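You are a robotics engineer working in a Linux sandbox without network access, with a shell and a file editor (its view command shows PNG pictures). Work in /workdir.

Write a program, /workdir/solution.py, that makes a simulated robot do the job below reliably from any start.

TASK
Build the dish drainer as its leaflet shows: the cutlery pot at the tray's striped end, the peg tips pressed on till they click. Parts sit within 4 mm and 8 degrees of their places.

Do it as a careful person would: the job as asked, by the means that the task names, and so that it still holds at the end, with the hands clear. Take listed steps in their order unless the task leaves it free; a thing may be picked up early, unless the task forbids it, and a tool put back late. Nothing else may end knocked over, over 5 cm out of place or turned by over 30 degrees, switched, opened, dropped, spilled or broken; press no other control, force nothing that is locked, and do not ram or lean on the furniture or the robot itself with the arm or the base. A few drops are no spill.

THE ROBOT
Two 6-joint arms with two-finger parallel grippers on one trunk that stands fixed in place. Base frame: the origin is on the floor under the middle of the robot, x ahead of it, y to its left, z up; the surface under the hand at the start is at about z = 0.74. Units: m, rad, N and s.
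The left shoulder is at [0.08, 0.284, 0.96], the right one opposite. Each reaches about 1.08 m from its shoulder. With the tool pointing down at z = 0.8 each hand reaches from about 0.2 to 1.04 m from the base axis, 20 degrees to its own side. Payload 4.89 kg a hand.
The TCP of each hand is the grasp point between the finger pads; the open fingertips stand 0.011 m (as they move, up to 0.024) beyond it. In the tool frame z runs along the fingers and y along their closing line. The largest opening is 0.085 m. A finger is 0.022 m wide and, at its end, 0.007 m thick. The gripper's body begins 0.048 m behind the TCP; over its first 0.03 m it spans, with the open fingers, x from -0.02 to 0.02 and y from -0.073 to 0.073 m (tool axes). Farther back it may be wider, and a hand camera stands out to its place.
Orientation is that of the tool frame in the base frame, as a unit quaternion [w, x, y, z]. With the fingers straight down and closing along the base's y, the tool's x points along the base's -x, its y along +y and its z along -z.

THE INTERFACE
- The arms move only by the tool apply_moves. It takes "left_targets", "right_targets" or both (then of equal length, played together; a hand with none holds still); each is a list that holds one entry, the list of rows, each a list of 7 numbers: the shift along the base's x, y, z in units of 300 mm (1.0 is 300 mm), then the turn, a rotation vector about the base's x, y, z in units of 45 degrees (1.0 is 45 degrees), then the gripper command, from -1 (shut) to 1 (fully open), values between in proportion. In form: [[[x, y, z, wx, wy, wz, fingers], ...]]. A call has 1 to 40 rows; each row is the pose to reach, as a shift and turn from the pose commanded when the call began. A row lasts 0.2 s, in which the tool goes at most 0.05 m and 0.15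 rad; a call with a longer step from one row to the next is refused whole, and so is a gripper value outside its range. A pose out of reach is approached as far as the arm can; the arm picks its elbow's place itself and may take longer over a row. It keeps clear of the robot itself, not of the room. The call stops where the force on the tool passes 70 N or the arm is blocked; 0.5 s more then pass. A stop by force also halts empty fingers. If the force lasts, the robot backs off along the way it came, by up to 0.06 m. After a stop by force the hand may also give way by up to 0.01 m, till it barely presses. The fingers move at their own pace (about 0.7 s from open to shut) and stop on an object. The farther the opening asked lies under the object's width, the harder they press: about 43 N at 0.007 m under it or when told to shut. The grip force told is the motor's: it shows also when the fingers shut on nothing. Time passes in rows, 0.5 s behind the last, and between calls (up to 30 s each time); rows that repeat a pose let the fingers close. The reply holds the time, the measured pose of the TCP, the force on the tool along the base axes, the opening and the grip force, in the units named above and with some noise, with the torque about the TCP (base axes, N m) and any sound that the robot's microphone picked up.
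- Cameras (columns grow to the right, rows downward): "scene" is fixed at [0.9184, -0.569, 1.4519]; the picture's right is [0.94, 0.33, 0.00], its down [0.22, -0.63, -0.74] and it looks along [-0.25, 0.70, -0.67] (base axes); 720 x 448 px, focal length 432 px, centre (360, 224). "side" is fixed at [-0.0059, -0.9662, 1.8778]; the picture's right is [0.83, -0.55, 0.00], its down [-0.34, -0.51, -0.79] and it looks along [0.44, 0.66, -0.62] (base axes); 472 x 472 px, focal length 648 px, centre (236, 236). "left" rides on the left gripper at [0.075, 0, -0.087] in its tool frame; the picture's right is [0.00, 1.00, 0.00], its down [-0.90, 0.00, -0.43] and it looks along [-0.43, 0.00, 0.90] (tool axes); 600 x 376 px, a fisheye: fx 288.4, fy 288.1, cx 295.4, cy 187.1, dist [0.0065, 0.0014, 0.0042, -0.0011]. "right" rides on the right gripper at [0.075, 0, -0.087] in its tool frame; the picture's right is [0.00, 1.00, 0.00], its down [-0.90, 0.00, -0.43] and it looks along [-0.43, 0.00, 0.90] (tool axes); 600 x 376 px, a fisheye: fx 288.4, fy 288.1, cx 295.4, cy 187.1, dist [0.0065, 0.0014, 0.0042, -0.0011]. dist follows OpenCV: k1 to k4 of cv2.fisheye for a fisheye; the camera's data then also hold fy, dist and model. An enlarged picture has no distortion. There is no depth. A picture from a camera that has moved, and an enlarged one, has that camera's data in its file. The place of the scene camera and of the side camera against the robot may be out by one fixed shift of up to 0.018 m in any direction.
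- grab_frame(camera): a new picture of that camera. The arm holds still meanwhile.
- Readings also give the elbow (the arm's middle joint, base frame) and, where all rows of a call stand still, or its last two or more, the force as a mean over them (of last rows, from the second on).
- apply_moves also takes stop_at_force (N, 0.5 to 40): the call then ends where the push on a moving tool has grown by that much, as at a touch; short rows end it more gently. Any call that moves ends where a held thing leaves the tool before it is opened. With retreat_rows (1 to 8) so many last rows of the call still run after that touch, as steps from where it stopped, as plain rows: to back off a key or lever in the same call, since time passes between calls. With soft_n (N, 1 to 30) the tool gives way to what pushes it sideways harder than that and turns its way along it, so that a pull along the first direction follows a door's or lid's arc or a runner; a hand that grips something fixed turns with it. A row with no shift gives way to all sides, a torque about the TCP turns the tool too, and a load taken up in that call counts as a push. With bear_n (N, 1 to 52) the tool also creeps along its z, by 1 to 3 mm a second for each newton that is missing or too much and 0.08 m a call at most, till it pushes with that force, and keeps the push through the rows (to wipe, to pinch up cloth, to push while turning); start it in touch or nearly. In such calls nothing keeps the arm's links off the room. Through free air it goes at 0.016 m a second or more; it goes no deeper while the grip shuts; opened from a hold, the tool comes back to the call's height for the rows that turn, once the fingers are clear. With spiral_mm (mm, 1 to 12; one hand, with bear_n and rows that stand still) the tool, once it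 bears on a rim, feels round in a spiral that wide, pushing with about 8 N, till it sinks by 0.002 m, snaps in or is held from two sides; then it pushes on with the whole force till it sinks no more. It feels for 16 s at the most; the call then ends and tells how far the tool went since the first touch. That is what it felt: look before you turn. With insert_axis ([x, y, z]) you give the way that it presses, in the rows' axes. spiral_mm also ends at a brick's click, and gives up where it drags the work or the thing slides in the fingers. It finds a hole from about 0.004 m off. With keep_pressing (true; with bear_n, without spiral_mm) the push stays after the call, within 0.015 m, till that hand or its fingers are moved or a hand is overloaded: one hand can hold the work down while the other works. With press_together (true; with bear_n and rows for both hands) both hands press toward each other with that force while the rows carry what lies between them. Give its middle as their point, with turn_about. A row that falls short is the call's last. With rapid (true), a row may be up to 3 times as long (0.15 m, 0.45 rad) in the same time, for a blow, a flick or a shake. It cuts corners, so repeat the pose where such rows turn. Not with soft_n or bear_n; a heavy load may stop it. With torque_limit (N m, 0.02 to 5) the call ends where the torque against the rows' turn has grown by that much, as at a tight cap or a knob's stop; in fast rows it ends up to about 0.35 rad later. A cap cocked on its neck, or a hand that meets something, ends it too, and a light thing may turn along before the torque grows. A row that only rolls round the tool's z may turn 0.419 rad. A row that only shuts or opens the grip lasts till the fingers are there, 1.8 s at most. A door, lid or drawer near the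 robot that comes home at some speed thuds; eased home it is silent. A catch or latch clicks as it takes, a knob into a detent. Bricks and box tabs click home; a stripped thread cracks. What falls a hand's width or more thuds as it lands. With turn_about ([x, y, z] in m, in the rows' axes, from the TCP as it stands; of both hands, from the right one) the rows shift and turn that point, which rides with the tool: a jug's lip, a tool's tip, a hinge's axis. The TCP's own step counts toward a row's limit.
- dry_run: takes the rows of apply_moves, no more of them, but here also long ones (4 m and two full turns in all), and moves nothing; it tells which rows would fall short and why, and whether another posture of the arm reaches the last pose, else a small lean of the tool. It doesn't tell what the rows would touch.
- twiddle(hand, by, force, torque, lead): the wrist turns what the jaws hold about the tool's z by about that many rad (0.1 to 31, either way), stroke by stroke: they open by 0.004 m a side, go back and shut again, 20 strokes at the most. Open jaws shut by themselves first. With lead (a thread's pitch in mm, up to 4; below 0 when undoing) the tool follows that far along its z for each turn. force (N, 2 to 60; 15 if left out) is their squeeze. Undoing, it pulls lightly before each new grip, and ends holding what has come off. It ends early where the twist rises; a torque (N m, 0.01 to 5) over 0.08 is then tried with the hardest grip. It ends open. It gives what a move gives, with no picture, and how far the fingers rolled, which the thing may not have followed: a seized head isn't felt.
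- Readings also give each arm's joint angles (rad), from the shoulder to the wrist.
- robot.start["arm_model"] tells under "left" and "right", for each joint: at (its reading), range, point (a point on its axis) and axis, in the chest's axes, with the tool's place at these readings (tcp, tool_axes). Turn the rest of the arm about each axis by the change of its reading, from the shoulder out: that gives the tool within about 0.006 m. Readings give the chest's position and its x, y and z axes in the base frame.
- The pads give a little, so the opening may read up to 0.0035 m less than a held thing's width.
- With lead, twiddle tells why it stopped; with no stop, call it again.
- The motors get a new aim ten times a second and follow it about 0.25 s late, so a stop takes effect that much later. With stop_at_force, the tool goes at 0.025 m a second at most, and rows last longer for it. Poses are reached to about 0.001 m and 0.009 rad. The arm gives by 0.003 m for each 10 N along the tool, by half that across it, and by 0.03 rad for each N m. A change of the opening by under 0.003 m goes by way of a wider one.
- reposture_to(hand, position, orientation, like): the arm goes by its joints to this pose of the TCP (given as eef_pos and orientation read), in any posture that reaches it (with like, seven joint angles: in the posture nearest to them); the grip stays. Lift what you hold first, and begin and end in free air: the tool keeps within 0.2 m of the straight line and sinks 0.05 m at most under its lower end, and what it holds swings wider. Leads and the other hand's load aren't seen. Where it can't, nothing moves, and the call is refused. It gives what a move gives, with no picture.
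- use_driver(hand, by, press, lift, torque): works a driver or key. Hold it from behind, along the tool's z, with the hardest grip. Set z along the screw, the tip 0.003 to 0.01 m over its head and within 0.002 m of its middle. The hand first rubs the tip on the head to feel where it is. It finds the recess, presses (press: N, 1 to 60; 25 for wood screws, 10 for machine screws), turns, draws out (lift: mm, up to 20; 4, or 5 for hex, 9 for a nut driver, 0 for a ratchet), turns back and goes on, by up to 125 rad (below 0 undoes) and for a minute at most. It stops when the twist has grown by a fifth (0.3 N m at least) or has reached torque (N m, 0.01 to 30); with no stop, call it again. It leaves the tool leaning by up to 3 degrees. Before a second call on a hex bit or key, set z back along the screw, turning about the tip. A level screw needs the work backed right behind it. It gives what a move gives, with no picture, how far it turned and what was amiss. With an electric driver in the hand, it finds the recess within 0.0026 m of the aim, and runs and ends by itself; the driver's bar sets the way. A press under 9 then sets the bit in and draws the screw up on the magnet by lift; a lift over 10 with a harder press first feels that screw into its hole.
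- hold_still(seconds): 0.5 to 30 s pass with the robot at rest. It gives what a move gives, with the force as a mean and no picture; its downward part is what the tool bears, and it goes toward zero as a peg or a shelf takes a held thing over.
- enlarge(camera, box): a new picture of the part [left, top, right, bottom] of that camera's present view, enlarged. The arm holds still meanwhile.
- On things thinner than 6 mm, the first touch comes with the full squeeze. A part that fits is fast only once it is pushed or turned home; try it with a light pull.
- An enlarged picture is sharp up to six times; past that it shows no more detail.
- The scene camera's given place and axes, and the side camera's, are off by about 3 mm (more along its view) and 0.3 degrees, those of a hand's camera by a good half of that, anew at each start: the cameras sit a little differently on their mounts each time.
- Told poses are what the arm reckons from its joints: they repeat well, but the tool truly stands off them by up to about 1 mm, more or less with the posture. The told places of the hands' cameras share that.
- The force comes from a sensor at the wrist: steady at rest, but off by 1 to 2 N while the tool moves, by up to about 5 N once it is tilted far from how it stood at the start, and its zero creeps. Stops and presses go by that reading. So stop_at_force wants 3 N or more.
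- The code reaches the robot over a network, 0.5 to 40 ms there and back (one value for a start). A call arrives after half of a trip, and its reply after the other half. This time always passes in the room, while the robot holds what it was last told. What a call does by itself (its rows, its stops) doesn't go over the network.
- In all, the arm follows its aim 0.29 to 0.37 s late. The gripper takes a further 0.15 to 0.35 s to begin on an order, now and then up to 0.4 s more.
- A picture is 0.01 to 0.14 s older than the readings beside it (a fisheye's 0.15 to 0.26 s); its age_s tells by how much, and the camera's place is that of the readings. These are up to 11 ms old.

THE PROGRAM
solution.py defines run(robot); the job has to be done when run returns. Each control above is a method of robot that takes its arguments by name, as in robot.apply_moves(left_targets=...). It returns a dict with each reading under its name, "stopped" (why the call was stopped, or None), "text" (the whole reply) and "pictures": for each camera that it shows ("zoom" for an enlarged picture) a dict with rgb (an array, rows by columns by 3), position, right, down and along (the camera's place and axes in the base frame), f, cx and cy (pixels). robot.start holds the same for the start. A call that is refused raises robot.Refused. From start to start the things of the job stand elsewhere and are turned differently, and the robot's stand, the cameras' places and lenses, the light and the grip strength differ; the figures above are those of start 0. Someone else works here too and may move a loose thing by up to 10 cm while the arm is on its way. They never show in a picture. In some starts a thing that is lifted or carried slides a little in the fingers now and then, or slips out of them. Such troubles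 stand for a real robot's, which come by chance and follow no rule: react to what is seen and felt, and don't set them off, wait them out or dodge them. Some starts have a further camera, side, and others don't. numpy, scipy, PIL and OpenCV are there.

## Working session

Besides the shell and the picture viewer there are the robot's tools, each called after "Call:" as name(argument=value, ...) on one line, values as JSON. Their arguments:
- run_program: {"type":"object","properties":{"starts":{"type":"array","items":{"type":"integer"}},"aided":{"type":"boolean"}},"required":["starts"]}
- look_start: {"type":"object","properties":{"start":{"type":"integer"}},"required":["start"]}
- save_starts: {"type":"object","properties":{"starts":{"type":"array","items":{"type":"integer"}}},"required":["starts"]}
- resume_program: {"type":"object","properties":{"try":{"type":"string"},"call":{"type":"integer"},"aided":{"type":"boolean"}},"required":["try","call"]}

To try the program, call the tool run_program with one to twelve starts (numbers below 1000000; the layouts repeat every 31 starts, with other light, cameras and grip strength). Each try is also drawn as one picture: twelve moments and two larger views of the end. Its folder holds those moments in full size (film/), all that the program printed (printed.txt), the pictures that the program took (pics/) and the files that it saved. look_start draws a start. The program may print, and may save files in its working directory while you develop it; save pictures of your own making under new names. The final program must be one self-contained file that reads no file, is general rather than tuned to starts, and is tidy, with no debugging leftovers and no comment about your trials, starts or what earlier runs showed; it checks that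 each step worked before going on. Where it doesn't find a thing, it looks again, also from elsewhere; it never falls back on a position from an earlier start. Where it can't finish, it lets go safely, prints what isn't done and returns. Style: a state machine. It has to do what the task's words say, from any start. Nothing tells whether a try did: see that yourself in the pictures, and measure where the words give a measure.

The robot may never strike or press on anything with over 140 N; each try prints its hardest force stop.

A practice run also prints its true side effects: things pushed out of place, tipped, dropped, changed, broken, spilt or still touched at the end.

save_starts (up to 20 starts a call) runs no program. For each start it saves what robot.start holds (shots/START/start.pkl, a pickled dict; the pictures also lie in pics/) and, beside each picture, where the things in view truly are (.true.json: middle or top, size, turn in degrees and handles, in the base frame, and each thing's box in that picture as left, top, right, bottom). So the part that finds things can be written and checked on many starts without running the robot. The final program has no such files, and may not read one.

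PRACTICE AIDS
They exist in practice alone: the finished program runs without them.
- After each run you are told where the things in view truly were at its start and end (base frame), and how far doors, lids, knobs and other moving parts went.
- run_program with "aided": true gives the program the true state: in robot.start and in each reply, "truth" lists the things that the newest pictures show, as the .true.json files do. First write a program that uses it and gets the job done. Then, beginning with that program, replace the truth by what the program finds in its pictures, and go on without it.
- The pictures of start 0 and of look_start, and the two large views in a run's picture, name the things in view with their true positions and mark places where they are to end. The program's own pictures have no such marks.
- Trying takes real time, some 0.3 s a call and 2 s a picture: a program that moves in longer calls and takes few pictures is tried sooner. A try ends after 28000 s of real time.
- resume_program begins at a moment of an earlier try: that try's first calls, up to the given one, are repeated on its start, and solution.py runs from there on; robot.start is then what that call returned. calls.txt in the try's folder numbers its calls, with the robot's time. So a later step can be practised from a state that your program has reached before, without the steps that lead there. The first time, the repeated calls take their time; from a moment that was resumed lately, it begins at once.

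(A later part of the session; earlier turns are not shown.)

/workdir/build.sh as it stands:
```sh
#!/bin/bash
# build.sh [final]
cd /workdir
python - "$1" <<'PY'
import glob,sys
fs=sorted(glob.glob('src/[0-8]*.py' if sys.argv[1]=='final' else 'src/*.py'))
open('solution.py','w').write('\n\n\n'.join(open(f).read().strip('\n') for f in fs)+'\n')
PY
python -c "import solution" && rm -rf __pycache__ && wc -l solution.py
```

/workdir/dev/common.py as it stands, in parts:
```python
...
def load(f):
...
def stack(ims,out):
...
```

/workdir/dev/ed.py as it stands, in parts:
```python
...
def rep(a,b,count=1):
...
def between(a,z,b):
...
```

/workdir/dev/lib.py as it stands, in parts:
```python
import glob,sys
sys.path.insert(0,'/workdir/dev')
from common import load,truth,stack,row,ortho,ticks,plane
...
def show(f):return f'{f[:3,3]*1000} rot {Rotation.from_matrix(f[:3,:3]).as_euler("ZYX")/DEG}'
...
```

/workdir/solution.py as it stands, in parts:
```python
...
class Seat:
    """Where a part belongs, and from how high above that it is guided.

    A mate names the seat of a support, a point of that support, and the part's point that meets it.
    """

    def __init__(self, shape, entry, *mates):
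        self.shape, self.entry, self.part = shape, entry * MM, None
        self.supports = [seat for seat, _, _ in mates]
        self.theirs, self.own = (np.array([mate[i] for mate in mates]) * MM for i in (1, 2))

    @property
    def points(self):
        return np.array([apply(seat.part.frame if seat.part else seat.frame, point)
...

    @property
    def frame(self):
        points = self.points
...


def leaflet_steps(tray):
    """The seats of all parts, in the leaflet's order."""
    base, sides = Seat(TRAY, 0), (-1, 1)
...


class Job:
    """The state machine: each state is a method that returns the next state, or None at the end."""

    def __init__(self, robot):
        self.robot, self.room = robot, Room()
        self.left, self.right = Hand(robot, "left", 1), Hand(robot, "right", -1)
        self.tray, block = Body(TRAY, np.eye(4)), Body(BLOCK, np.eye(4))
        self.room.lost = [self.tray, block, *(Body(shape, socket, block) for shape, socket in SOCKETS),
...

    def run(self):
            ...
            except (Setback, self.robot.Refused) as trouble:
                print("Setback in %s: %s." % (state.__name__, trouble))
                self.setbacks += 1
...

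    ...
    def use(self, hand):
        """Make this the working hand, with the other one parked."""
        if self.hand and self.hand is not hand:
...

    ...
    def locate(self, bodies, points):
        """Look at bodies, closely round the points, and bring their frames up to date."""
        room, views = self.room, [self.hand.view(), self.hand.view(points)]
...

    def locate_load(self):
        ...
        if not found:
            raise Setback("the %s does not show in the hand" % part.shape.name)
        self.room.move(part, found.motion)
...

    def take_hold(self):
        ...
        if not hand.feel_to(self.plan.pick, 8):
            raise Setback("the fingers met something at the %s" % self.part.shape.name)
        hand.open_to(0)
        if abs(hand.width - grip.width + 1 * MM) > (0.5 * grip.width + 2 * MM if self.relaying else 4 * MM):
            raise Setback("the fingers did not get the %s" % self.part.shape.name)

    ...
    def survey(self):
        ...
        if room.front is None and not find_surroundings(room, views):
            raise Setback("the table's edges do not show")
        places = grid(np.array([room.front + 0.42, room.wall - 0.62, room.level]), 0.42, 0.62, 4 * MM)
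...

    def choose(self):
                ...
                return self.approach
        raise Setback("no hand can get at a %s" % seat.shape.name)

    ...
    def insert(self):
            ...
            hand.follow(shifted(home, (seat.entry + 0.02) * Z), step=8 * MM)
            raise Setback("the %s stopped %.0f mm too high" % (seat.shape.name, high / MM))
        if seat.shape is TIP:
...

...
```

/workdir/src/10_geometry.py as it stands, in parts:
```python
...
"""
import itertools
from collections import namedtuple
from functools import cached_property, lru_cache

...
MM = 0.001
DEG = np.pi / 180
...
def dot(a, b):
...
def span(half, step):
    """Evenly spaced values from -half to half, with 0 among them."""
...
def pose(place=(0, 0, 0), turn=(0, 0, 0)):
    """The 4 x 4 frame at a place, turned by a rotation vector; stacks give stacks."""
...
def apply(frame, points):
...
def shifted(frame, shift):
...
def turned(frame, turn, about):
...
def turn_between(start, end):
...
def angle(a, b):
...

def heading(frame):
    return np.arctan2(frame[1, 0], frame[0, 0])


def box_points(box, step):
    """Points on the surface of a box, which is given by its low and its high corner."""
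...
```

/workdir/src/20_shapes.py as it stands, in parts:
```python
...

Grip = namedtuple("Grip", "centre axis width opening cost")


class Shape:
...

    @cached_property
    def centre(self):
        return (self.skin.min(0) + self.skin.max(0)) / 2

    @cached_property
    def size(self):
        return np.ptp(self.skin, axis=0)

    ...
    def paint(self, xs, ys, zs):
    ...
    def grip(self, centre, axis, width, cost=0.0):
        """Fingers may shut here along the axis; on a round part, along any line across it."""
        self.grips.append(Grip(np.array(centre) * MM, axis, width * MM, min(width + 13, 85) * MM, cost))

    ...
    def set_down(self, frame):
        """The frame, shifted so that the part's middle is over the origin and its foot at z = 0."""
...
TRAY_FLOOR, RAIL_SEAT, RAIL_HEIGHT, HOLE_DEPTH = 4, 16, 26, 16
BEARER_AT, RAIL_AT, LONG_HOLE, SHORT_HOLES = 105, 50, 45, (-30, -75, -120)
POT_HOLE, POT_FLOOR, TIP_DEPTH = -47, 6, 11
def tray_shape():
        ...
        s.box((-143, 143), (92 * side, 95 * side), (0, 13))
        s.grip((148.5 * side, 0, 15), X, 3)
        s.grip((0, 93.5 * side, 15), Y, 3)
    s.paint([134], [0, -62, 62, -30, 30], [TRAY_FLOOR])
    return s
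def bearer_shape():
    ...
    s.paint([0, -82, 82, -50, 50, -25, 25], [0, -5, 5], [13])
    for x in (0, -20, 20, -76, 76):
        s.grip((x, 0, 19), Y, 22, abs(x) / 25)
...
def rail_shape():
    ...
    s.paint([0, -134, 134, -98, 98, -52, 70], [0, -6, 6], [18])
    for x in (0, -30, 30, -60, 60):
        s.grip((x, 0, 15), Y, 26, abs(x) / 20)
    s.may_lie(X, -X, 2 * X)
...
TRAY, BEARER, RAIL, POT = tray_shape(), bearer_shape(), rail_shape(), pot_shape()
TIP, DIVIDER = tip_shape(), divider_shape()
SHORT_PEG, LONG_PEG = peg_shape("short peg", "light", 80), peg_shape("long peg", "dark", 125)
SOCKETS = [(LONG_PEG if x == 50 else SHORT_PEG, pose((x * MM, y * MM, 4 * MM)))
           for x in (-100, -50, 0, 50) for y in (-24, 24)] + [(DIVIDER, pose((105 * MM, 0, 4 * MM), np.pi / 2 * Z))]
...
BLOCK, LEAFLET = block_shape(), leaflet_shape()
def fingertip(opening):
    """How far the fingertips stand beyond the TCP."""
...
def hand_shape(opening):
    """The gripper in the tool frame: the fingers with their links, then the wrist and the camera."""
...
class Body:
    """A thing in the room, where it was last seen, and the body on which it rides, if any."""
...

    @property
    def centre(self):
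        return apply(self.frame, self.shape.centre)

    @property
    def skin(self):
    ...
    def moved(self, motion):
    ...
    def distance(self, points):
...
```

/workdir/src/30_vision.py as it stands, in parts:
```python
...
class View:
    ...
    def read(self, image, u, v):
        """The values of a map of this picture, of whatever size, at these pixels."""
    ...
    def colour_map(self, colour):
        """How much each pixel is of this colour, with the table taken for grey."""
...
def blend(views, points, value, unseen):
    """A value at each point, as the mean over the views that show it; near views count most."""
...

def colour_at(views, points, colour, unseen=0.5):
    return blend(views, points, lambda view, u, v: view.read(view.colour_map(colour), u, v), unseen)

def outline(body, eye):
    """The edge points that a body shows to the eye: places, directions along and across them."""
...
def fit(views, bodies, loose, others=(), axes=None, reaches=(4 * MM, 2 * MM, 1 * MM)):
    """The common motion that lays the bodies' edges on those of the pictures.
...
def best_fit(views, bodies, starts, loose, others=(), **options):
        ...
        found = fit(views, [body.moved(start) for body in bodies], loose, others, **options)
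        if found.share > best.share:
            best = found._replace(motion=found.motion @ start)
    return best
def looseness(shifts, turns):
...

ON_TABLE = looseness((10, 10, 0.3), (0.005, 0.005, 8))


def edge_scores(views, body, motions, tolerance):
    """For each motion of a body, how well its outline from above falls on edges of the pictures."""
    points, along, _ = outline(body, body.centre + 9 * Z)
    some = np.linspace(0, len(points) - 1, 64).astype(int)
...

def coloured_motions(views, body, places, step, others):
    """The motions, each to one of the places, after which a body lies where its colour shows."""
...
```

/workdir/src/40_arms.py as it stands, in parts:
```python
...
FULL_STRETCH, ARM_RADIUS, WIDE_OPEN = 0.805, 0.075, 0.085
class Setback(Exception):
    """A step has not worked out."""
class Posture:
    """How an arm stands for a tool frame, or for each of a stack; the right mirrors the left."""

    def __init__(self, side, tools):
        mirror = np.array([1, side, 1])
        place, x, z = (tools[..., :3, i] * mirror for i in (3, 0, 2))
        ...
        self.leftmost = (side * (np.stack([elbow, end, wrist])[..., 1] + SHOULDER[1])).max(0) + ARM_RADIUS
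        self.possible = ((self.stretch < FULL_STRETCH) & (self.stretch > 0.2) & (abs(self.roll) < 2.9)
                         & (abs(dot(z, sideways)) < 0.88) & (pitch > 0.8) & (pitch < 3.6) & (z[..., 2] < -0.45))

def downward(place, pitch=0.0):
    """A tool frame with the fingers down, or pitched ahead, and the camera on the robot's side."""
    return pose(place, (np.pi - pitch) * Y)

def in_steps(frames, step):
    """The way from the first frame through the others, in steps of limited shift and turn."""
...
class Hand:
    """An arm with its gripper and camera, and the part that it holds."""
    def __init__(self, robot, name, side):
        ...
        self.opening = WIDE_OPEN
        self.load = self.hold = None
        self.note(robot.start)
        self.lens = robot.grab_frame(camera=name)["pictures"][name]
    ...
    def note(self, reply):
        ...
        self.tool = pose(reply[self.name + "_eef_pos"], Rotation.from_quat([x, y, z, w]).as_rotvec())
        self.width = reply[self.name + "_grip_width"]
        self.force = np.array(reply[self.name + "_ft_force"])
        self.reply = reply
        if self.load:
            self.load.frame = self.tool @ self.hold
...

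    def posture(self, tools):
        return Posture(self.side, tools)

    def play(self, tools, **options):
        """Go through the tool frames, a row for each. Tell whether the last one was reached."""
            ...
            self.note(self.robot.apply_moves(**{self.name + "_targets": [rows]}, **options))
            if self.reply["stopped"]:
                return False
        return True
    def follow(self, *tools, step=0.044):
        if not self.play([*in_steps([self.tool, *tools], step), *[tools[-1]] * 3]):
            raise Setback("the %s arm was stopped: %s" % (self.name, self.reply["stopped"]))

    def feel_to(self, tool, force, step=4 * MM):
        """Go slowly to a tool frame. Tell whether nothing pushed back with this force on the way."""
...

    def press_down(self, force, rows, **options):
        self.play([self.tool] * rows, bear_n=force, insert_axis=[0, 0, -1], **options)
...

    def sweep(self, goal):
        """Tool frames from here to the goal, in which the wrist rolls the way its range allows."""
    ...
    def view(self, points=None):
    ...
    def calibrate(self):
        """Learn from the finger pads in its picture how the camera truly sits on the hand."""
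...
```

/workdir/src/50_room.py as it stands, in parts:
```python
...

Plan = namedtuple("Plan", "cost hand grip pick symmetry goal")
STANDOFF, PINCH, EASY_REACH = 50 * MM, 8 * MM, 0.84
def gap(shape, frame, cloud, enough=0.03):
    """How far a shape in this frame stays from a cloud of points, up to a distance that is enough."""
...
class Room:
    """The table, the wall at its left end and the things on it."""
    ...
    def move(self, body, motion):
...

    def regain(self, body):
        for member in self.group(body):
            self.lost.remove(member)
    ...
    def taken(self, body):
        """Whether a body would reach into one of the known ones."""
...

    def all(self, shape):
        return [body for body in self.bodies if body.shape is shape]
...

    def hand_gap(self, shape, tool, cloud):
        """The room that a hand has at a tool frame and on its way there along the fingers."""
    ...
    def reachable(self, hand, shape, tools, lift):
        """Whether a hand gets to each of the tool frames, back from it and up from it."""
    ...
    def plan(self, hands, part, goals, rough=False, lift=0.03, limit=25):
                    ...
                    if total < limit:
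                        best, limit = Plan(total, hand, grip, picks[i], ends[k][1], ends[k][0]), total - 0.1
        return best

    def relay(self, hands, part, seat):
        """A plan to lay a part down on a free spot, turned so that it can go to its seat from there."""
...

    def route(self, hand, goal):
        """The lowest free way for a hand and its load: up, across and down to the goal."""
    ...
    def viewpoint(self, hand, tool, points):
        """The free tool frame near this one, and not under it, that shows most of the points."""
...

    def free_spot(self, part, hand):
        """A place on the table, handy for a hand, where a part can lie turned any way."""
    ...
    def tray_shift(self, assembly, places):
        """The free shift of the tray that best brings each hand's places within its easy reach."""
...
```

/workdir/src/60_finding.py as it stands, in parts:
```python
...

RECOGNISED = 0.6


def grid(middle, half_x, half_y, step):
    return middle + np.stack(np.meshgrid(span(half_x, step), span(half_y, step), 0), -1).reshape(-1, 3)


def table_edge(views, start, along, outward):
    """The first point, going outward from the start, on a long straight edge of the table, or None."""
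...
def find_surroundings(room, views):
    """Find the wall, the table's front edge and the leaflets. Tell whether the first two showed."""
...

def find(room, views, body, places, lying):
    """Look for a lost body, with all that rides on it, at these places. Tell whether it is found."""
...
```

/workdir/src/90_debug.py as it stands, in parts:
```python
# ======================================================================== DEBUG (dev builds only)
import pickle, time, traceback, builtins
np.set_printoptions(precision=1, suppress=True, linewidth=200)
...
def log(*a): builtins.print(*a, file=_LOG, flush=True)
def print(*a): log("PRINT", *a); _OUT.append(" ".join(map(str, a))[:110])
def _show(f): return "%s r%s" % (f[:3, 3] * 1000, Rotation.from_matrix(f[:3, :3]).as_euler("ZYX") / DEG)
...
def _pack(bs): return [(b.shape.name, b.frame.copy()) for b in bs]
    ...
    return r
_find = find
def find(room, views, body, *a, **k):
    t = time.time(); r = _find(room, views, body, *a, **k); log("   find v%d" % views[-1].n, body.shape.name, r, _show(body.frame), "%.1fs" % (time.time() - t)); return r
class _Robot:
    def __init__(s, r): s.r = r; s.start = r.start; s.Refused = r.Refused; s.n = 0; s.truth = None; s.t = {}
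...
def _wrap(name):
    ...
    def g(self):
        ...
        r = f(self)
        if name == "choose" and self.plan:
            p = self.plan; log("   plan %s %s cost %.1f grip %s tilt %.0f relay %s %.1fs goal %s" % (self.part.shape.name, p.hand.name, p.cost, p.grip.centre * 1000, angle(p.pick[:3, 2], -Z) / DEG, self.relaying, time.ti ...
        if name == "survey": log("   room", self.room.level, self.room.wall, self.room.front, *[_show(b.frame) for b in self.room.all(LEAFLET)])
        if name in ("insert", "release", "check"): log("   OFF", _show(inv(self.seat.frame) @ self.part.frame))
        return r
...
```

```bash
cd /workdir && cp -r src /tmp/src_bak1 && cat > /tmp/e1.py <<'EOF'
import sys;sys.path.insert(0,'/workdir/dev')
from ed import *
# ---- geometry
rep('''def heading(frame):
    return np.arctan2(frame[1, 0], frame[0, 0])


''','''def grid(middle, half_x, half_y, step):
    return middle + np.stack(np.meshgrid(span(half_x, step), span(half_y, step), 0), -1).reshape(-1, 3)


''')
rep('''def grid(middle, half_x, half_y, step):
    return middle + np.stack(np.meshgrid(span(half_x, step), span(half_y, step), 0), -1).reshape(-1, 3)


def table_edge''','def table_edge')
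# ---- shapes
rep('''    @cached_property
    def corners(self):''','''    @cached_property
    def slender(self):
        return self.size[2] > 3 * self.size[:2].min()

    @cached_property
    def corners(self):''')
rep("s.grip((148.5 * side, 0, 15), X, 3)","s.grip((148.5 * side, 0, 15), X, 4)")
rep("s.grip((0, 93.5 * side, 15), Y, 3)","s.grip((0, 93.5 * side, 15), Y, 4)")
rep("s.paint([134], [0, -62, 62, -30, 30], [TRAY_FLOOR])","s.paint([134], [0, -28, 28, -14, 14, -62, 62], [TRAY_FLOOR])")
rep("for x in (0, -20, 20, -76, 76):","for x in (0, -20, 20):")
rep('''    for x in (0, -30, 30, -60, 60):
        s.grip((x, 0, 15), Y, 26, abs(x) / 20)''','''    for x in (0, -15, 15):
        s.grip((x, 0, 15), Y, 26, abs(x) / 10)''')
# ---- vision
rep('''def colour_at(views, points, colour, unseen=0.5):
    return blend(views, points, lambda view, u, v: view.read(view.colour_map(colour), u, v), unseen)''',
'''def colour_at(views, points, colour, rises, unseen=0.5):
    """How much of a colour shows at each point, or at the best of these heights above it."""
    def amount(view, u, v):
        return view.read(view.colour_map(colour), u, v)
    return np.max([blend(views, points + rise * Z, amount, unseen) for rise in rises], 0)''')
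rep("        if found.share > best.share:\n            best = found._replace","        if found.share > best.share and found.seen > 20:\n            best = found._replace")
rep('''ON_TABLE = looseness((10, 10, 0.3), (0.005, 0.005, 8))
''','''ON_TABLE = looseness((10, 10, 0.3), (0.005, 0.005, 8))
TUMBLED = looseness((5, 5, 2), (2.5, 2.5, 8))
IN_SEAT = looseness((1, 1, 0.2), (0.01, 0.01, 1))
IN_HOLE = looseness((0.2, 0.2, 0.2), (1, 1, 0.01))
IN_HAND = looseness((4, 0.2, 4), (0.2, 4, 0.2))
''')
between('def coloured_motions(','','''def coloured_motions(views, body, places, rises, others):
    """The motions, each to one of the places, after which a body lies where its colour shows."""
    marks, colour = apply(body.frame, body.shape.coloured), body.shape.colour
    pivot = marks[0] * (1, 1, 0)
    places = places[colour_at(views, places + marks[0] - pivot, colour, rises, 0) > 0.45]
    for other in others:
        places = places[other.distance(places + marks[0] - pivot + rises[-1] * Z) > 0]
    radius = norm((body.skin - pivot)[:, :2], axis=1).max()
    count = 1 if body.shape.round and abs(body.frame[2, 2]) > 0.9 else int(radius / MM)
    turns = pose(turn=np.outer(np.arange(count) * 2 * np.pi / count, Z)) @ pose(-pivot)
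    at, turn = np.indices((len(places), count), np.int32).reshape(2, -1)
    missing = np.zeros(len(at))
    for i, mark in enumerate(apply(turns, marks).swapaxes(0, 1)):
        missing += 1 - colour_at(views, places[at] + mark[turn], colour, rises)
        kept = missing < 0.4 + 0.25 * (i + 1)
        at, turn, missing = at[kept], turn[kept], missing[kept]
    best = np.argsort(missing)[:12000 * len(rises)]
    return pose(places[at[best]]) @ turns[turn[best]] if len(best) else np.zeros((0, 4, 4))
''')
# ---- arms
rep('''    return pose(place, (np.pi - pitch) * Y)''','''    return pose(place, np.multiply.outer(np.pi - pitch, Y))''')
rep('''        self.load = self.hold = None
        self.note''','''        self.load = self.hold = self.held_width = None
        self.clicked = False
        self.note''')
rep('''        self.width = reply[self.name + "_grip_width"]
        self.force = np.array(reply[self.name + "_ft_force"])
        self.reply = reply
''','''        self.width, self.stopped = reply[self.name + "_grip_width"], reply.get("stopped")
        self.clicked |= bool(re.search("heard.*(snap|click)", reply.get("text", "")))
''')
rep("import itertools\n","import itertools\nimport re\n")
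rep('''    def posture(self, tools):''','''    @property
    def dropped(self):
        return self.load is not None and self.width < 0.55 * self.held_width

    def posture(self, tools):''')
rep('''            if self.reply["stopped"]:
                return False''','''            if self.dropped:
                raise Setback("the %s has slipped out of the fingers" % self.load.shape.name)
            if self.stopped:
                return False''')
rep('(self.name, self.reply["stopped"])','(self.name, self.stopped)')
between('    def press_down(','    def sweep(','''    def press_down(self, force):
        self.play([self.tool] * 4, bear_n=force, insert_axis=[0, 0, -1])

    def height_over(self, tool):
        return self.tool[2, 3] - tool[2, 3]

    def open_to(self, opening):
        self.opening, self.load = min(opening, WIDE_OPEN), None
        self.play([self.tool] * 4)

    def carries(self, part):
        """From now on the part, where it is, goes with the hand."""
        self.load, self.hold, self.held_width = part, inv(self.tool) @ part.frame, self.width

    def let_go(self):
        """Open the fingers a little, if they are shut, and draw them back."""
        self.open_to(self.opening or self.width + FINGER_ROOM * MM)
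        self.play(in_steps([self.tool, *[self.tool @ pose(-STANDOFF * Z)] * 4], 0.02))

''')
rep("min(width + 13, 85) * MM","min(width + FINGER_ROOM, 85) * MM")
rep('''Grip = namedtuple("Grip", "centre axis width opening cost")
''','''Grip = namedtuple("Grip", "centre axis width opening cost")
FINGER_ROOM = 13
''')
# ---- room
rep('"cost hand grip pick symmetry goal"','"cost hand part grip pick symmetry goal"')
rep("Plan(total, hand, grip,","Plan(total, hand, part, grip,")
rep('''    def hand_gap(self''','''    def relief(self):
        """A function that tells the height of the table, or of what stands on it, under points."""
        def cells(points):
            return np.clip(points[..., :2] / (2 * MM) + (0.5, 400.5), 0, 799).astype(np.int32)
        heights = np.full((800, 800), self.level, np.float32)
        boxes = [box for body in self.bodies for box in apply(body.frame, body.shape.corners).reshape(-1, 8, 3)]
        for box in sorted(boxes, key=lambda box: box[:, 2].max()):
            cv2.fillConvexPoly(heights, cv2.convexHull(cells(box)), box[:, 2].max())
        return lambda points: heights.T[tuple(np.moveaxis(cells(points), -1, 0))]

    def leeway(self, body):
        """How far a body may be off from where it was seen."""
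        if body.base:
            return IN_HOLE if body.shape.slender else IN_SEAT
        return ON_TABLE if body.frame[2, 2] > 0.9995 and body.frame[2, 3] < self.level + 2.5 * MM else TUMBLED

    def hand_gap(self''')
between('    def relay(self','    def route(self','''    def resting_places(self, part, hand):
        """The frames in which a part can lie safely on a free spot."""
        turns = pose(self.free_spot(part, hand), np.outer(np.arange(12) * 30 * DEG, Z))
        rests = part.shape.rests[1:] if part.shape.slender else part.shape.rests
        return np.concatenate([turns @ part.shape.set_down(rest) for rest in rests])

    def relay(self, hands, part, seat):
        """A plan to lay a part down so that it can go to its seat from there."""
        now, handy = part.frame, []
        for part.frame in self.resting_places(part, hands[0])[:12]:
            if self.plan(hands, part, [seat.frame], lift=seat.entry + 0.03, limit=11 if part.shape.slender else 4):
                handy.append(part.frame)
        part.frame = now
        return self.plan(hands, part, handy, rough=True) if handy else None

    def turn_over(self, hands, part):
        """A plan to lay a part down in the open, as nearly upright as it can be in one go."""
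        goals = self.resting_places(part, hands[0])
        plans = (self.plan(hands, part, goals[goals[:, 2, 2] > least], rough=True)
                 for least in (0.9, -0.5, -1.1) if goals[0, 2, 2] > least)
        return next(filter(None, plans), None)

    def can_place(self, hand, goal, lift):
        """Whether a hand can bring its load, as it holds it, to a goal frame."""
        shape, tool = hand_shape(round(min(hand.width + FINGER_ROOM * MM, WIDE_OPEN), 3)), goal @ inv(hand.hold)
        posture = hand.posture(shifted(tool, np.outer([0, lift], Z)), spare=0)
        return posture.possible.all() and self.hand_gap(shape, tool, self.cloud(hand.load)) > -2 * MM

    def unloading(self, hand):
        """A frame on a free spot in which a hand can put down its load as it holds it."""
        part = hand.load
        goals = self.resting_places(part, hand)
        goals = goals[self.reachable(hand, hand.shape, goals @ inv(hand.hold), 0.03)]
        as_it_hangs = pose(self.free_spot(part, hand)) @ part.shape.set_down(part.frame)
        return min(goals, key=lambda goal: norm(turn_between(part.frame, goal)), default=as_it_hangs)

''')
rep("    def __init__(self, side, tools):\n        mirror","    def __init__(self, side, tools, spare):\n        mirror")
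rep('''        self.possible = ((self.stretch < FULL_STRETCH) & (self.stretch > 0.2) & (abs(self.roll) < 2.9)
                         & (abs(dot(z, sideways)) < 0.88) & (pitch > 0.8) & (pitch < 3.6) & (z[..., 2] < -0.45))''',
'''        self.possible = ((self.stretch < FULL_STRETCH + 0.008 * (1 - spare)) & (self.stretch > 0.2)
                         & (abs(self.roll) < 3.0 - 0.1 * spare) & (abs(dot(z, sideways)) < 0.93 - 0.05 * spare)
                         & (abs(pitch - 2.2) < 1.5 - 0.1 * spare) & (z[..., 2] < -0.35 - 0.1 * spare))''')
rep('''    def posture(self, tools):
        return Posture(self.side, tools)''','''    def posture(self, tools, spare=1):
        return Posture(self.side, tools, spare)''')
rep('''    def free_spot(self''','''    def lookout(self, hand, point, offset):
        """The free tool frame that faces a point from as near to this offset from it as can be."""
        wanted = np.r_[point[:2], self.level] + offset
        places = grid(wanted, 0.42, 0.42, 0.03)
        places = places[np.argsort(norm(places - wanted, axis=1))]
        tools = downward(places, np.clip(np.arctan2(point[0] - places[:, 0], offset[2]) - 0.2, 0, 0.7))
        posture, cloud = hand.posture(tools), self.cloud()
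        for tool in tools[posture.possible & (posture.leftmost < self.wall - 0.02)]:
            if gap(hand.shape, tool, cloud) > 0.025:
                return tool
        raise Setback("the %s hand finds no place to look from" % hand.name)

    def free_spot(self''')
# ---- finding
between('def find(room','','''def settled(relief, body, motions):
    """The motions, each with the tilt and the rise by which a body comes to rest on the relief."""
    low, high = body.skin.min(0), body.skin.max(0)
    inset = np.minimum((high - low) / 2, 5 * MM) * (1, 1, 0)
    sole = box_points(np.array([low + inset, np.r_[high[:2], low[2]] - inset]), 8 * MM)
    sole = np.unique(sole, axis=0)
    pitch, roll = (Y, X) if (high - low) @ (X - Y) > 0 else (X, Y)
    slopes = np.arcsin(np.minimum(np.array([5, 10, 16, 24, 32, 42, 54, 66]) * MM / max(high - low), 0.9))
    tilts = [0 * Z, *np.outer(np.r_[slopes, -slopes], pitch), *np.outer([0.2, -0.2, 0.45, -0.45], roll)]
    tilts = np.array([turned(np.eye(4), tilt, body.centre) for tilt in tilts])
    rested = []
    for chunk in np.array_split(motions, len(motions) // 2000 + 1):
        soles = (apply(chunk, apply(tilt, sole)) for tilt in tilts)
        rises = np.array([(relief(points) - points[..., 2]).max(1) for points in soles])
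        best = (rises + 1.5 * MM * (np.arange(len(tilts)) > 0)[:, None]).argmin(0)
        rested.append(pose(np.outer(np.choose(best, rises), Z)) @ chunk @ tilts[best])
    return np.concatenate(rested)


def likely_motions(room, views, body, places, tumbled):
    """The few motions of a body, all unlike, that suit its colour and its outline best."""
    motions = coloured_motions(views, body, places, np.arange(0, 0.06, 0.012) if tumbled else [0], room.bodies)
    if not len(motions):
        return []
    if tumbled:
        motions = settled(room.relief(), body, motions)
    marks = apply(motions, apply(body.frame, body.shape.coloured))
    scores = 0.5 * colour_at(views, marks, body.shape.colour, [0]).mean(1) + edge_scores(views, body, motions, 3.2 * MM)
    ends, chosen = apply(motions, body.skin[[0, -1]]), []
    while len(chosen) < (24 if tumbled else 10) and scores.max() > 0.45:
        best = scores.argmax()
        chosen.append(motions[best])
        scores[norm(ends - ends[best], axis=2).max(1) < 14 * MM] = 0
    return chosen


def sightings(room, views, body, places, tumbled=False):
    """The frames, the likeliest first, in which a lost body shows with all that rides on it."""
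    fits = []
    for rest in body.shape.rests if tumbled else body.shape.rests[:1]:
        lay = rest @ inv(body.frame)
        for motion in likely_motions(room, views, body.moved(lay), places, tumbled):
            found = best_fit(views, room.group(body), [motion @ lay], TUMBLED if tumbled else ON_TABLE, room.bodies,
                             reaches=(6 * MM, 3 * MM, 2 * MM))
            if found.share > RECOGNISED and not room.taken(body.moved(found.motion)):
                fits.append(found)
    return [found.motion @ body.frame for found in sorted(fits, key=lambda found: -found.share)]


def track(room, views, bodies, loose, axes=None):
    """Fit bodies that are about where they were. Return the fit, or None if they do not show."""
    axes = pose(bodies[0].centre) if axes is None else axes
    half_turn = [turned(np.eye(4), np.pi * Z, bodies[0].centre)] * (bodies[0].shape is RAIL and loose is ON_TABLE)
    found = best_fit(views, bodies, [np.eye(4), *half_turn], loose, room.bodies, axes=axes,
                     reaches=(2 * MM, 1.5 * MM, 1 * MM))
    nudges = [size * loose * way for way in np.eye(6) if loose @ way > (3 * DEG if way[3:].any() else 3 * MM)
              for size in (-0.5, 0.5, -1, 1, -2, 2)]
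    for good_enough, tries in ((0.92, [np.zeros(6)]), (0.75, nudges)):
        if found.share < good_enough:
            starts = [axes @ pose(nudge[:3], nudge[3:]) @ inv(axes) for nudge in tries] + half_turn
            other = best_fit(views, bodies, starts, loose, room.bodies, axes=axes, reaches=FAR_TO_NEAR)
            found = other if other.share > found.share + 0.05 else found
    return found if found.share > RECOGNISED else None


def gone(room, views, body):
    """Whether near pictures show the place where a body was, and not the body."""
    views = [view for view in views if norm(body.centre - view.eye) < 0.42]
    whole = sum(len(outline(body, view.eye)[0]) for view in views)
    found = fit(views, [body], room.leeway(body), room.bodies, reaches=(5 * MM, 3 * MM, 2 * MM))
    return found.seen > 0.5 * whole and found.share < 0.5
''')
rep("RECOGNISED = 0.6\n","RECOGNISED = 0.6\nFAR_TO_NEAR = (6 * MM, 3 * MM, 1.5 * MM, 1 * MM)\n")
EOF
python /tmp/e1.py
cat > src/70_job.py <<'EOF'
# ------------------------------------------------------------------------------------- the job

PARKING = np.array([0.42, 0.28, 1.36])
ELSEWHERE = np.array([(0, 0, 0), (-0.5, -1, 0), (0.5, 1, 0), (-1, 0.5, 0), (1, -0.5, 0)])
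LOOKOUTS = np.array([(-0.06, -0.08, 0.22), (0.06, 0, 0.22), (-0.06, 0.08, 0.22)])
PATIENCE = 20


class Seat:
    """Where a part belongs, and from how high above that it is guided.

    A mate names the seat of a support, a point of that support, and the part's point that meets it.
    """

    def __init__(self, shape, entry, *mates):
        self.shape, self.entry, self.part = shape, entry * MM, None
        self.supports = [seat for seat, _, _ in mates]
        self.theirs, self.own = (np.array([mate[i] for mate in mates]) * MM for i in (1, 2))
        self.tries = self.misses = 0

    @property
    def points(self):
        return np.array([apply(seat.part.frame if seat.part else seat.frame, point)
                         for seat, point in zip(self.supports, self.theirs)])

    @property
    def frame(self):
        points = self.points
        theirs, own = points[-1] - points[0], self.own[-1] - self.own[0]
        turn = np.arctan2(theirs[1], theirs[0]) - np.arctan2(own[1], own[0])
        return pose(points.mean(0), turn * Z) @ pose(-self.own.mean(0))

    def holds(self, part):
        """Whether a part sits here, well within what the job allows."""
        frame, axes = self.frame, [2] if self.shape.round else [0, 2]
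        off = part.centre - apply(frame, self.shape.centre)
        turn = min(max(angle(frame[:3, i], (part.frame @ flip)[:3, i]) for i in axes) for flip in self.shape.flips)
        return norm(off[:2]) < 2.5 * MM and abs(off[2]) < 3 * MM and turn < 5 * DEG


def leaflet_steps(tray):
    """The seats of all parts, in the leaflet's order."""
    base, sides = Seat(TRAY, 0), (-1, 1)
    base.part = tray
    bearers = [Seat(BEARER, 10, *((base, (BEARER_AT * end, 75 * side, TRAY_FLOOR), (75 * side, 0, 0))
                                  for side in sides)) for end in sides]
    rails = [Seat(RAIL, 16, *((bearer, (RAIL_AT * side, 0, 28), (BEARER_AT * end, 0, 16))
                              for end, bearer in zip(sides, bearers))) for side in sides]
    long_pegs, short_pegs = ([Seat(peg, HOLE_DEPTH, (rail, (x, 0, RAIL_HEIGHT), (0, 0, HOLE_DEPTH)))
                              for x in holes for rail in rails]
                             for peg, holes in ((LONG_PEG, [LONG_HOLE]), (SHORT_PEG, SHORT_HOLES)))
    proud = 125 - HOLE_DEPTH
    pot = Seat(POT, proud, *((peg, (0, 0, 125), (POT_HOLE, RAIL_AT * side, proud))
                             for side, peg in zip(sides, long_pegs)))
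    tips = [Seat(TIP, TIP_DEPTH, (peg, (0, 0, 125), (0, 0, TIP_DEPTH))) for peg in long_pegs]
    divider = Seat(DIVIDER, 85 - POT_FLOOR, *((pot, (25 * side, 0, 85), (25 * side, 0, 85 - POT_FLOOR))
                                              for side in sides))
    return [*bearers, *rails, *long_pegs, pot, *tips, divider, *short_pegs]


class Job:
    """The state machine: each state is a method that returns the next state, or None at the end.

    get_ready > survey > choose > approach > grasp > carry > insert > check > choose ... > inspect
    > withdraw > report is the plain way. A state whose check fails raises a Setback, which leads
    to recover, or to withdraw once a seat has had too many tries.
    """

    def __init__(self, robot):
        self.robot, self.room = robot, Room()
        self.left, self.right = Hand(robot, "left", 1), Hand(robot, "right", -1)
        self.tray, block = Body(TRAY, np.eye(4)), Body(BLOCK, np.eye(4))
        self.room.lost = [self.tray, block, *(Body(shape, socket, block) for shape, socket in SOCKETS),
                          *(Body(shape, np.eye(4)) for shape in (POT, RAIL, RAIL, BEARER, BEARER, TIP, TIP))]
        self.seats = leaflet_steps(self.tray)
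        self.hand, self.seat = self.left, self.seats[0]
        self.part = self.plan = self.errand = self.origin = None
        self.sighted = []
        self.setbacks = self.searches = 0

    def run(self):
        state = self.get_ready
        while state:
            try:
                state = state()
            except (Setback, self.robot.Refused) as trouble:
                print("Setback in %s: %s." % (state.__name__, trouble))
                self.setbacks += 1
                self.seat.tries += 1
                state = (self.recover if self.seat.tries < PATIENCE else
                         self.withdraw if self.seat.tries < PATIENCE + 4 else self.report)

    # ---- moving and looking

    @property
    def elsewhere(self):
        """A level direction that changes with each setback, so that no look is just repeated."""
        return ELSEWHERE[self.setbacks % len(ELSEWHERE)]

    @property
    def missing(self):
        return next(body for body in self.room.lost if not body.base)

    def hands_for(self, shape):
        return (self.left, self.right) if shape in (TRAY, BEARER, RAIL) else (self.right, self.left)

    def use(self, hand):
        """Make this the working hand, with the other one parked."""
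        if self.hand is not hand:
            self.park()
        self.hand = hand

    def park(self):
        self.travel(downward(PARKING * (1, self.hand.side, 1)))

    def travel(self, goal):
        self.hand.follow(*self.room.route(self.hand, goal))

    def look_over_table(self):
        """Views of the whole table, each half of it by its own hand."""
        views = []
        for hand in (self.right, self.left):
            self.use(hand)
            hand.opening = WIDE_OPEN
            for x, pitch in ((0.35, 0), (0.58, 0), (0.8, 15 * DEG)):
                place = (x, 0.26, self.room.level + 0.34) + 0.1 * self.elsewhere
                self.travel(downward(place * (1, hand.side, 1), pitch))
                views.append(hand.view())
        return views

    def look_round(self, point, closely=None):
        """Views of a place from three sides: whole ones, or enlarged round some points."""
        self.use(self.left if point[1] > 0.3 else self.right if point[1] < -0.1 else self.hand)
        views = []
        for offset in LOOKOUTS + 0.03 * self.elsewhere:
            self.travel(self.room.lookout(self.hand, point, offset))
            if self.hand.opening < WIDE_OPEN:
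                self.hand.open_to(WIDE_OPEN)
            views.append(self.hand.view(closely))
        return views

    def lose(self, body):
        """Give a body up for lost, and break off the present step."""
        self.room.lose(body)
        for seat in self.seats:
            if seat.part is body:
                seat.part = None
        raise Setback("the %s is not where it should be" % body.shape.name)

    def locate(self, bodies, points):
        """Look at bodies, closely round the points, and bring their frames up to date."""
        room, views = self.room, [self.hand.view(), self.hand.view(points)]
        base = bodies[0].base or bodies[0]
        steady = [base] + [rider for rider in room.group(base)[1:] if not rider.shape.round and rider is not self.part]
        for group in [steady] + [[body] for body in bodies if body is not base]:
            found = track(room, views, group, room.leeway(group[0]), group[0].frame if group[0].base else None)
            if not found:
                self.lose(group[0] if group[0] is self.part else base)
            room.move(group[0], found.motion)
        if not self.hand.load:
            self.review(views[:1], [body for body in room.bodies if body is not base and not body.base])

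    def review(self, views, bodies):
        """Make sure that none of these things has gone from its place."""
        for body in bodies:
            if body.shape is not LEAFLET and gone(self.room, views, body):
                self.lose(body)

    def locate_load(self):
        """See how the part really sits in the fingers; it may have slid or swung."""
        room, hand, part = self.room, self.hand, self.part
        pads, views = hand.tool @ pose(0.015 * Z), [hand.view(part.skin)]
        found = track(room, views, [part], IN_HAND, pads)
        if not found:
            swings = [pads @ pose(slide * Z, pitch * Y) @ inv(pads)
                      for slide in span(7 * MM, 7 * MM) for pitch in span(90 * DEG, 5 * DEG)]
            found = best_fit(views + [hand.view()], [part], swings, IN_HAND, room.bodies, axes=pads, reaches=FAR_TO_NEAR)
        if found.share < RECOGNISED:
            raise Setback("the %s does not show in the hand" % part.shape.name)
        room.move(part, found.motion)
        hand.carries(part)

    def take_hold(self):
        hand, plan = self.hand, self.plan
        hand.follow(plan.pick @ pose(-0.03 * Z))
        if not hand.feel_to(plan.pick, 8) and hand.height_over(plan.pick) > 3 * MM:
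            raise Setback("the fingers met something at the %s" % self.part.shape.name)
        hand.open_to(0)
        allowed = 4 * MM + 0.5 * plan.grip.width * (self.errand == self.set_aside)
        if hand.width < 0.8 * MM or abs(hand.width - plan.grip.width) > allowed:
            raise Setback("the fingers did not get the %s" % self.part.shape.name)

    def put_down(self, goal):
        """Set the load down gently in this frame on the table, and let go of it."""
        hand = self.hand
        self.travel(shifted(goal, 0.03 * Z) @ inv(hand.hold))
        hand.feel_to(shifted(goal, -8 * MM * Z) @ inv(hand.hold), 4, step=2 * MM)
        hand.let_go()
        self.part.frame = goal

    def errands(self, empty):
        """What could be done next, the best first: each a plan, if there is one, and its state."""
        room, seat = self.room, self.seat
        hands, lift = self.hands_for(seat.shape), seat.entry + 0.03
        if seat.shape in (BEARER, LONG_PEG) and seat.tries < 5:
            places = {hand: np.array([seat.frame[:3, 3] for seat in empty if self.hands_for(seat.shape)[0] is hand])
                      for hand in (self.left, self.right)}
            shift = room.tray_shift(room.group(self.tray), {hand: at for hand, at in places.items() if len(at)})
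            if shift is not None:
                yield room.plan(self.hands_for(TRAY), self.tray, [shifted(self.tray.frame, shift)]), self.draw_tray
        parts = [part for part in room.all(seat.shape) if part.base is not self.tray]
        parts.sort(key=lambda part: (part is not self.part, norm(part.centre[:2] - (0.3, 0))))
        for part in parts:
            yield room.plan(hands, part, [seat.frame], lift=lift, limit=12 if part.shape.slender else 9), self.carry
            if room.leeway(part) is TUMBLED:
                break
        for part in parts:
            yield room.relay(hands, part, seat), self.set_aside
            yield room.plan(hands, part, [seat.frame], lift=lift), self.carry
            yield room.turn_over(hands, part), self.set_aside

    # ---- states

    def get_ready(self):
        """Raise both hands, and learn how their cameras sit on them."""
        for self.hand in (self.left, self.right):
            for offset in ELSEWHERE:
                self.travel(downward((PARKING + 0.08 * offset) * (1, self.hand.side, 1)))
                if self.hand.calibrate():
                    break
        return self.survey

    def survey(self):
        """Find the table's bounds and all things of the kit."""
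        room, views = self.room, self.look_over_table()
        if room.front is None and not find_surroundings(room, views):
            raise Setback("the table's edges do not show")
        for body in [body for body in room.lost if not body.base]:
            for frame in sightings(room, views, body, room.places())[:1]:
                room.regain(body, frame)
        if room.lost:
            raise Setback("the %s does not show" % self.missing.shape.name)
        room.level = np.median([body.frame[2, 3] for body in room.bodies if not body.base])
        return self.choose

    def choose(self):
        """Take the leaflet's next seat, and decide how to fill it."""
        empty = [seat for seat in self.seats if not seat.part]
        if not empty:
            return self.inspect
        self.seat = empty[0]
        self.seat.tries += 1
        if self.seat.tries >= PATIENCE:
            return self.withdraw
        for plan, errand in self.errands(empty):
            if plan:
                self.plan, self.part, self.errand = plan, plan.part, errand
                return self.approach
        raise Setback("no hand can get at a %s" % self.seat.shape.name)

    def approach(self):
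        """Bring the open hand over the part, and see exactly where that lies."""
        plan, part, before = self.plan, self.part, self.part.frame
        self.use(plan.hand)
        self.hand.opening = plan.grip.opening
        self.travel(plan.pick @ pose(-STANDOFF * Z))
        self.locate([part], part.skin)
        self.plan = plan._replace(pick=part.frame @ inv(before) @ plan.pick)
        if norm((self.plan.pick - plan.pick)[:3, 3]) > 8 * MM or norm(turn_between(before, part.frame)) > 6 * DEG:
            return self.choose
        if part is self.tray:
            return self.draw_tray
        return self.check if self.seat.holds(part) else self.grasp

    def draw_tray(self):
        """Slide the tray by its rim to where both hands reach all of it."""
        hand, tray = self.hand, self.tray
        self.take_hold()
        start = hand.tool
        hand.feel_to(shifted(start, (self.plan.goal - tray.frame)[:3, 3] * (1, 1, 0)), 15, step=0.02)
        self.room.move(tray, pose((hand.tool - start)[:3, 3] * (1, 1, 0)))
        hand.let_go()
        self.locate([tray], tray.skin)
        return self.choose

    def grasp(self):
        """Grip the part and lift it."""
        hand, part = self.hand, self.part
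        self.take_hold()
        self.origin = part.frame = part.frame @ self.plan.symmetry
        part.base, hand.clicked = None, False
        hand.carries(part)
        hand.follow(shifted(hand.tool, 0.03 * Z), step=8 * MM)
        return self.errand

    def set_aside(self):
        """Lay the part down where it can be gripped better."""
        self.put_down(self.plan.goal)
        self.locate([self.part], self.part.skin)
        return self.choose

    def carry(self):
        """Take the part over its seat, and look closely at both."""
        room, hand, seat = self.room, self.hand, self.seat
        marks = np.vstack([seat.points + way * 8 * MM for way in (X, Y, -X, -Y)])
        above = shifted(seat.frame, (seat.entry + 0.02) * Z + 0.03 * self.elsewhere)
        self.travel(room.viewpoint(hand, above @ inv(hand.hold), marks))
        self.locate_load()
        self.locate(list(dict.fromkeys(support.part for support in seat.supports)),
                    np.vstack([seat.points + way * 0.04 for way in (X, Y, -X, -Y, -Z)]))
        return self.insert if room.can_place(hand, seat.frame, seat.entry + 0.02) else self.unload

    def insert(self):
        """Lower the part into its seat by feel, and press it home."""
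        hand, seat = self.hand, self.seat
        aim = 1.1 * MM * ELSEWHERE[max(0, seat.misses - 1) % len(ELSEWHERE)]
        home = shifted(seat.frame, aim) @ inv(hand.hold)
        mouth = shifted(home, seat.entry * Z)
        hand.follow(shifted(mouth, 0.02 * Z), shifted(mouth, 5 * MM * Z), step=0.02)
        smooth = hand.feel_to(shifted(mouth, -6 * MM * Z), 7, step=1.5 * MM)
        if not smooth:
            hand.press_down(10)
        if hand.height_over(mouth) < -4 * MM:
            hand.feel_to(shifted(home, -1 * MM * Z), 10, step=2 * MM if seat.entry < 0.03 else 4.5 * MM)
            hand.press_down(12 if seat.shape is TIP else 9)
        high = hand.height_over(home)
        if high > min(seat.entry / 2, 7 * MM) and not hand.clicked:
            seat.misses += 1
            hand.follow(shifted(mouth, 0.02 * Z), step=8 * MM)
            raise Setback("the %s stopped %.0f mm too high" % (seat.shape.name, high / MM))
        hand.let_go()
        return self.check

    def check(self):
        """See that the part sits where it belongs."""
        seat, part = self.seat, self.part
        part.frame, part.base = seat.frame, self.tray
        self.locate([part], part.skin)
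        if seat.shape is TIP and not self.hand.clicked:
            return self.press_tip
        if not seat.holds(part):
            raise Setback("the %s sits askew" % part.shape.name)
        seat.part, self.setbacks = part, 0
        return self.choose

    def press_tip(self):
        """Press harder on a tip that has not clicked, with the ends of the shut fingers."""
        hand = self.hand
        touch = downward(apply(self.part.frame, TIP.size[2] * Z) + fingertip(0) * Z)
        hand.open_to(0)
        self.travel(shifted(touch, 0.01 * Z))
        hand.feel_to(shifted(touch, -6 * MM * Z), 5, step=1.5 * MM)
        hand.press_down(35)
        hand.follow(shifted(touch, 0.035 * Z), step=0.02)
        hand.open_to(self.plan.grip.opening)
        if not hand.clicked:
            print("A tip was pressed on hard, but no click was heard.")
        hand.clicked = True
        return self.check

    def inspect(self):
        """Look over the whole drainer once more."""
        supports = [support for seat in self.seats for support in seat.supports]
        views = self.look_round(self.tray.centre)
        self.review(views, [self.tray] + [seat.part for seat in self.seats if seat not in supports])
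        return self.withdraw

    def recover(self):
        """After a setback, get the hand free or ready, and take up the job again."""
        room, hand = self.room, self.hand
        if not self.plan:
            return self.survey
        if hand.load and not hand.dropped:
            return self.unload if room.lost or self.setbacks % 7 == 0 else self.errand
        if hand.dropped:
            room.lose(hand.load)
        if self.part is not self.seat.part and self.part.base is self.tray:
            self.part.base = None
        hand.let_go()
        return self.search if room.lost else self.choose

    def unload(self):
        """Put down a part that cannot go to its seat for now, or not as it is held."""
        self.put_down(self.room.unloading(self.hand))
        self.locate([self.part], self.part.skin)
        return self.search if self.room.lost else self.choose

    def search(self):
        """Look for a missing thing: round where it was and all over the table, by turns."""
        room, body = self.room, self.missing
        self.searches += 1
        if self.searches % 2:
            views, places = self.look_round(body.centre), room.places(body.centre)
        else:
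            views, places = self.look_over_table(), room.places()
        guesses = [body.frame] + [frame for frame in (self.seat.frame, self.origin) if body is self.part and frame is not None]
        guesses = [frame for frame in guesses if not gone(room, views, Body(body.shape, frame))]
        self.sighted = guesses + sightings(room, views, body, places, len(body.shape.rests) > 1)[:12]
        return self.confirm

    def confirm(self):
        """Look closely at the likeliest sighting of the missing thing."""
        room, body = self.room, self.missing
        if not self.sighted:
            raise Setback("the %s does not show" % body.shape.name)
        first = Body(body.shape, self.sighted[0])
        alike = [norm(apply(frame, body.shape.centre) - first.centre) < 0.03 for frame in self.sighted]
        starts = [frame @ inv(body.frame) for frame, same in zip(self.sighted, alike) if same]
        self.sighted = [frame for frame, same in zip(self.sighted, alike) if not same]
        found = best_fit(self.look_round(first.centre, first.skin), room.group(body), starts, room.leeway(first),
                         room.bodies, reaches=FAR_TO_NEAR)
        if found.share < RECOGNISED:
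            return self.confirm
        room.regain(body, found.motion @ body.frame)
        self.searches = 0
        return self.search if room.lost else self.choose

    def withdraw(self):
        """Put down what is held, and take the hands clear."""
        hand = self.hand
        if hand.load and not hand.dropped:
            self.put_down(self.room.unloading(hand))
        if not hand.opening:
            hand.let_go()
        self.park()
        return self.report

    def report(self):
        """Say what is not done, if anything."""
        undone = [seat.shape.name for seat in self.seats if not seat.part]
        print("Not done, still to be fitted: %s." % ", ".join(undone) if undone else "The drainer is built.")


def run(robot):
    Job(robot).run()
EOF
cat > /tmp/e2.py <<'EOF'
import sys;sys.path.insert(0,'/workdir/dev')
from ed import *
rep('''    def regain(self, body):
''','''    def regain(self, body, frame):
        self.move(body, frame @ inv(body.frame))
''')
rep('''    def all(self, shape):''','''    def places(self, near=None):
        """Points all over the table, or only those near a point."""
        places = grid(np.array([self.front + 0.42, self.wall - 0.62, self.level]), 0.42, 0.62, 4 * MM)
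        return places if near is None else places[norm((places - near)[:, :2], axis=1) < 0.25]

    def all(self, shape):''')
between('_find = find\n','class _Robot','''_sightings = sightings; _S = []
def sightings(room, views, body, places, tumbled=False):
    t = time.time(); r = _sightings(room, views, body, places, tumbled)
    _S.append(([v.n for v in views], _pack(room.group(body)), _pack(room.bodies), (room.level, room.wall, room.front), len(places), tumbled, r, _J[0].robot.truth)); pickle.dump(_S, open("sightings.pkl", "wb"))
    log("   find#%d v%d" % (len(_S) - 1, views[-1].n), body.shape.name, len(r), r and _show(r[0]), "%.1fs" % (time.time() - t)); return r
_gone = gone
def gone(room, views, body):
    vs = [view for view in views if norm(body.centre - view.eye) < 0.42]; whole = sum(len(outline(body, view.eye)[0]) for view in vs)
    f = fit(vs, [body], room.leeway(body), room.bodies, reaches=(5 * MM, 3 * MM, 2 * MM)); r = _gone(room, views, body)
    if r or len(views) > 1 or (f.seen > 0.5 * whole and f.share < 0.7): log("   gone v%d" % views[-1].n, body.shape.name, r, "%.2f %d/%d" % (f.share, f.seen, whole))
    return r
_best_fit = best_fit
def best_fit(views, bodies, starts, loose, others=(), **k):
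    r = _best_fit(views, bodies, starts, loose, others, **k); who = sys._getframe(1).f_code.co_name
    if who in ("confirm", "locate_load"):
        _T.append(([v.n for v in views], _pack(bodies), _pack([o for o in others if o not in bodies]), loose, (), tuple(r), _J[0].robot.truth)); pickle.dump(_T, open("tracks.pkl", "wb"))
        log("   %s#%d v%d %s starts %d share %.2f n%d" % (who, len(_T) - 1, views[-1].n, bodies[0].shape.name, len(starts), r.share, r.seen), _show(r.motion @ bodies[0].frame))
    if who == "calibrate": log("   calibrate %.2f" % r.share, _show(r.motion))
    return r
''')
rep("import pickle, time,","import sys, pickle, time,")
rep('tilt %.0f relay %s %.1fs','tilt %.0f %s %.1fs');rep("self.relaying, time","self.errand.__name__, time")
rep('if name == "choose" and self.plan:','if name == "choose" and r == self.approach:')
rep('("insert", "release", "check")','("check",)')
EOF
python /tmp/e2.py; ./build.sh
```

```text
1736 solution.py
```

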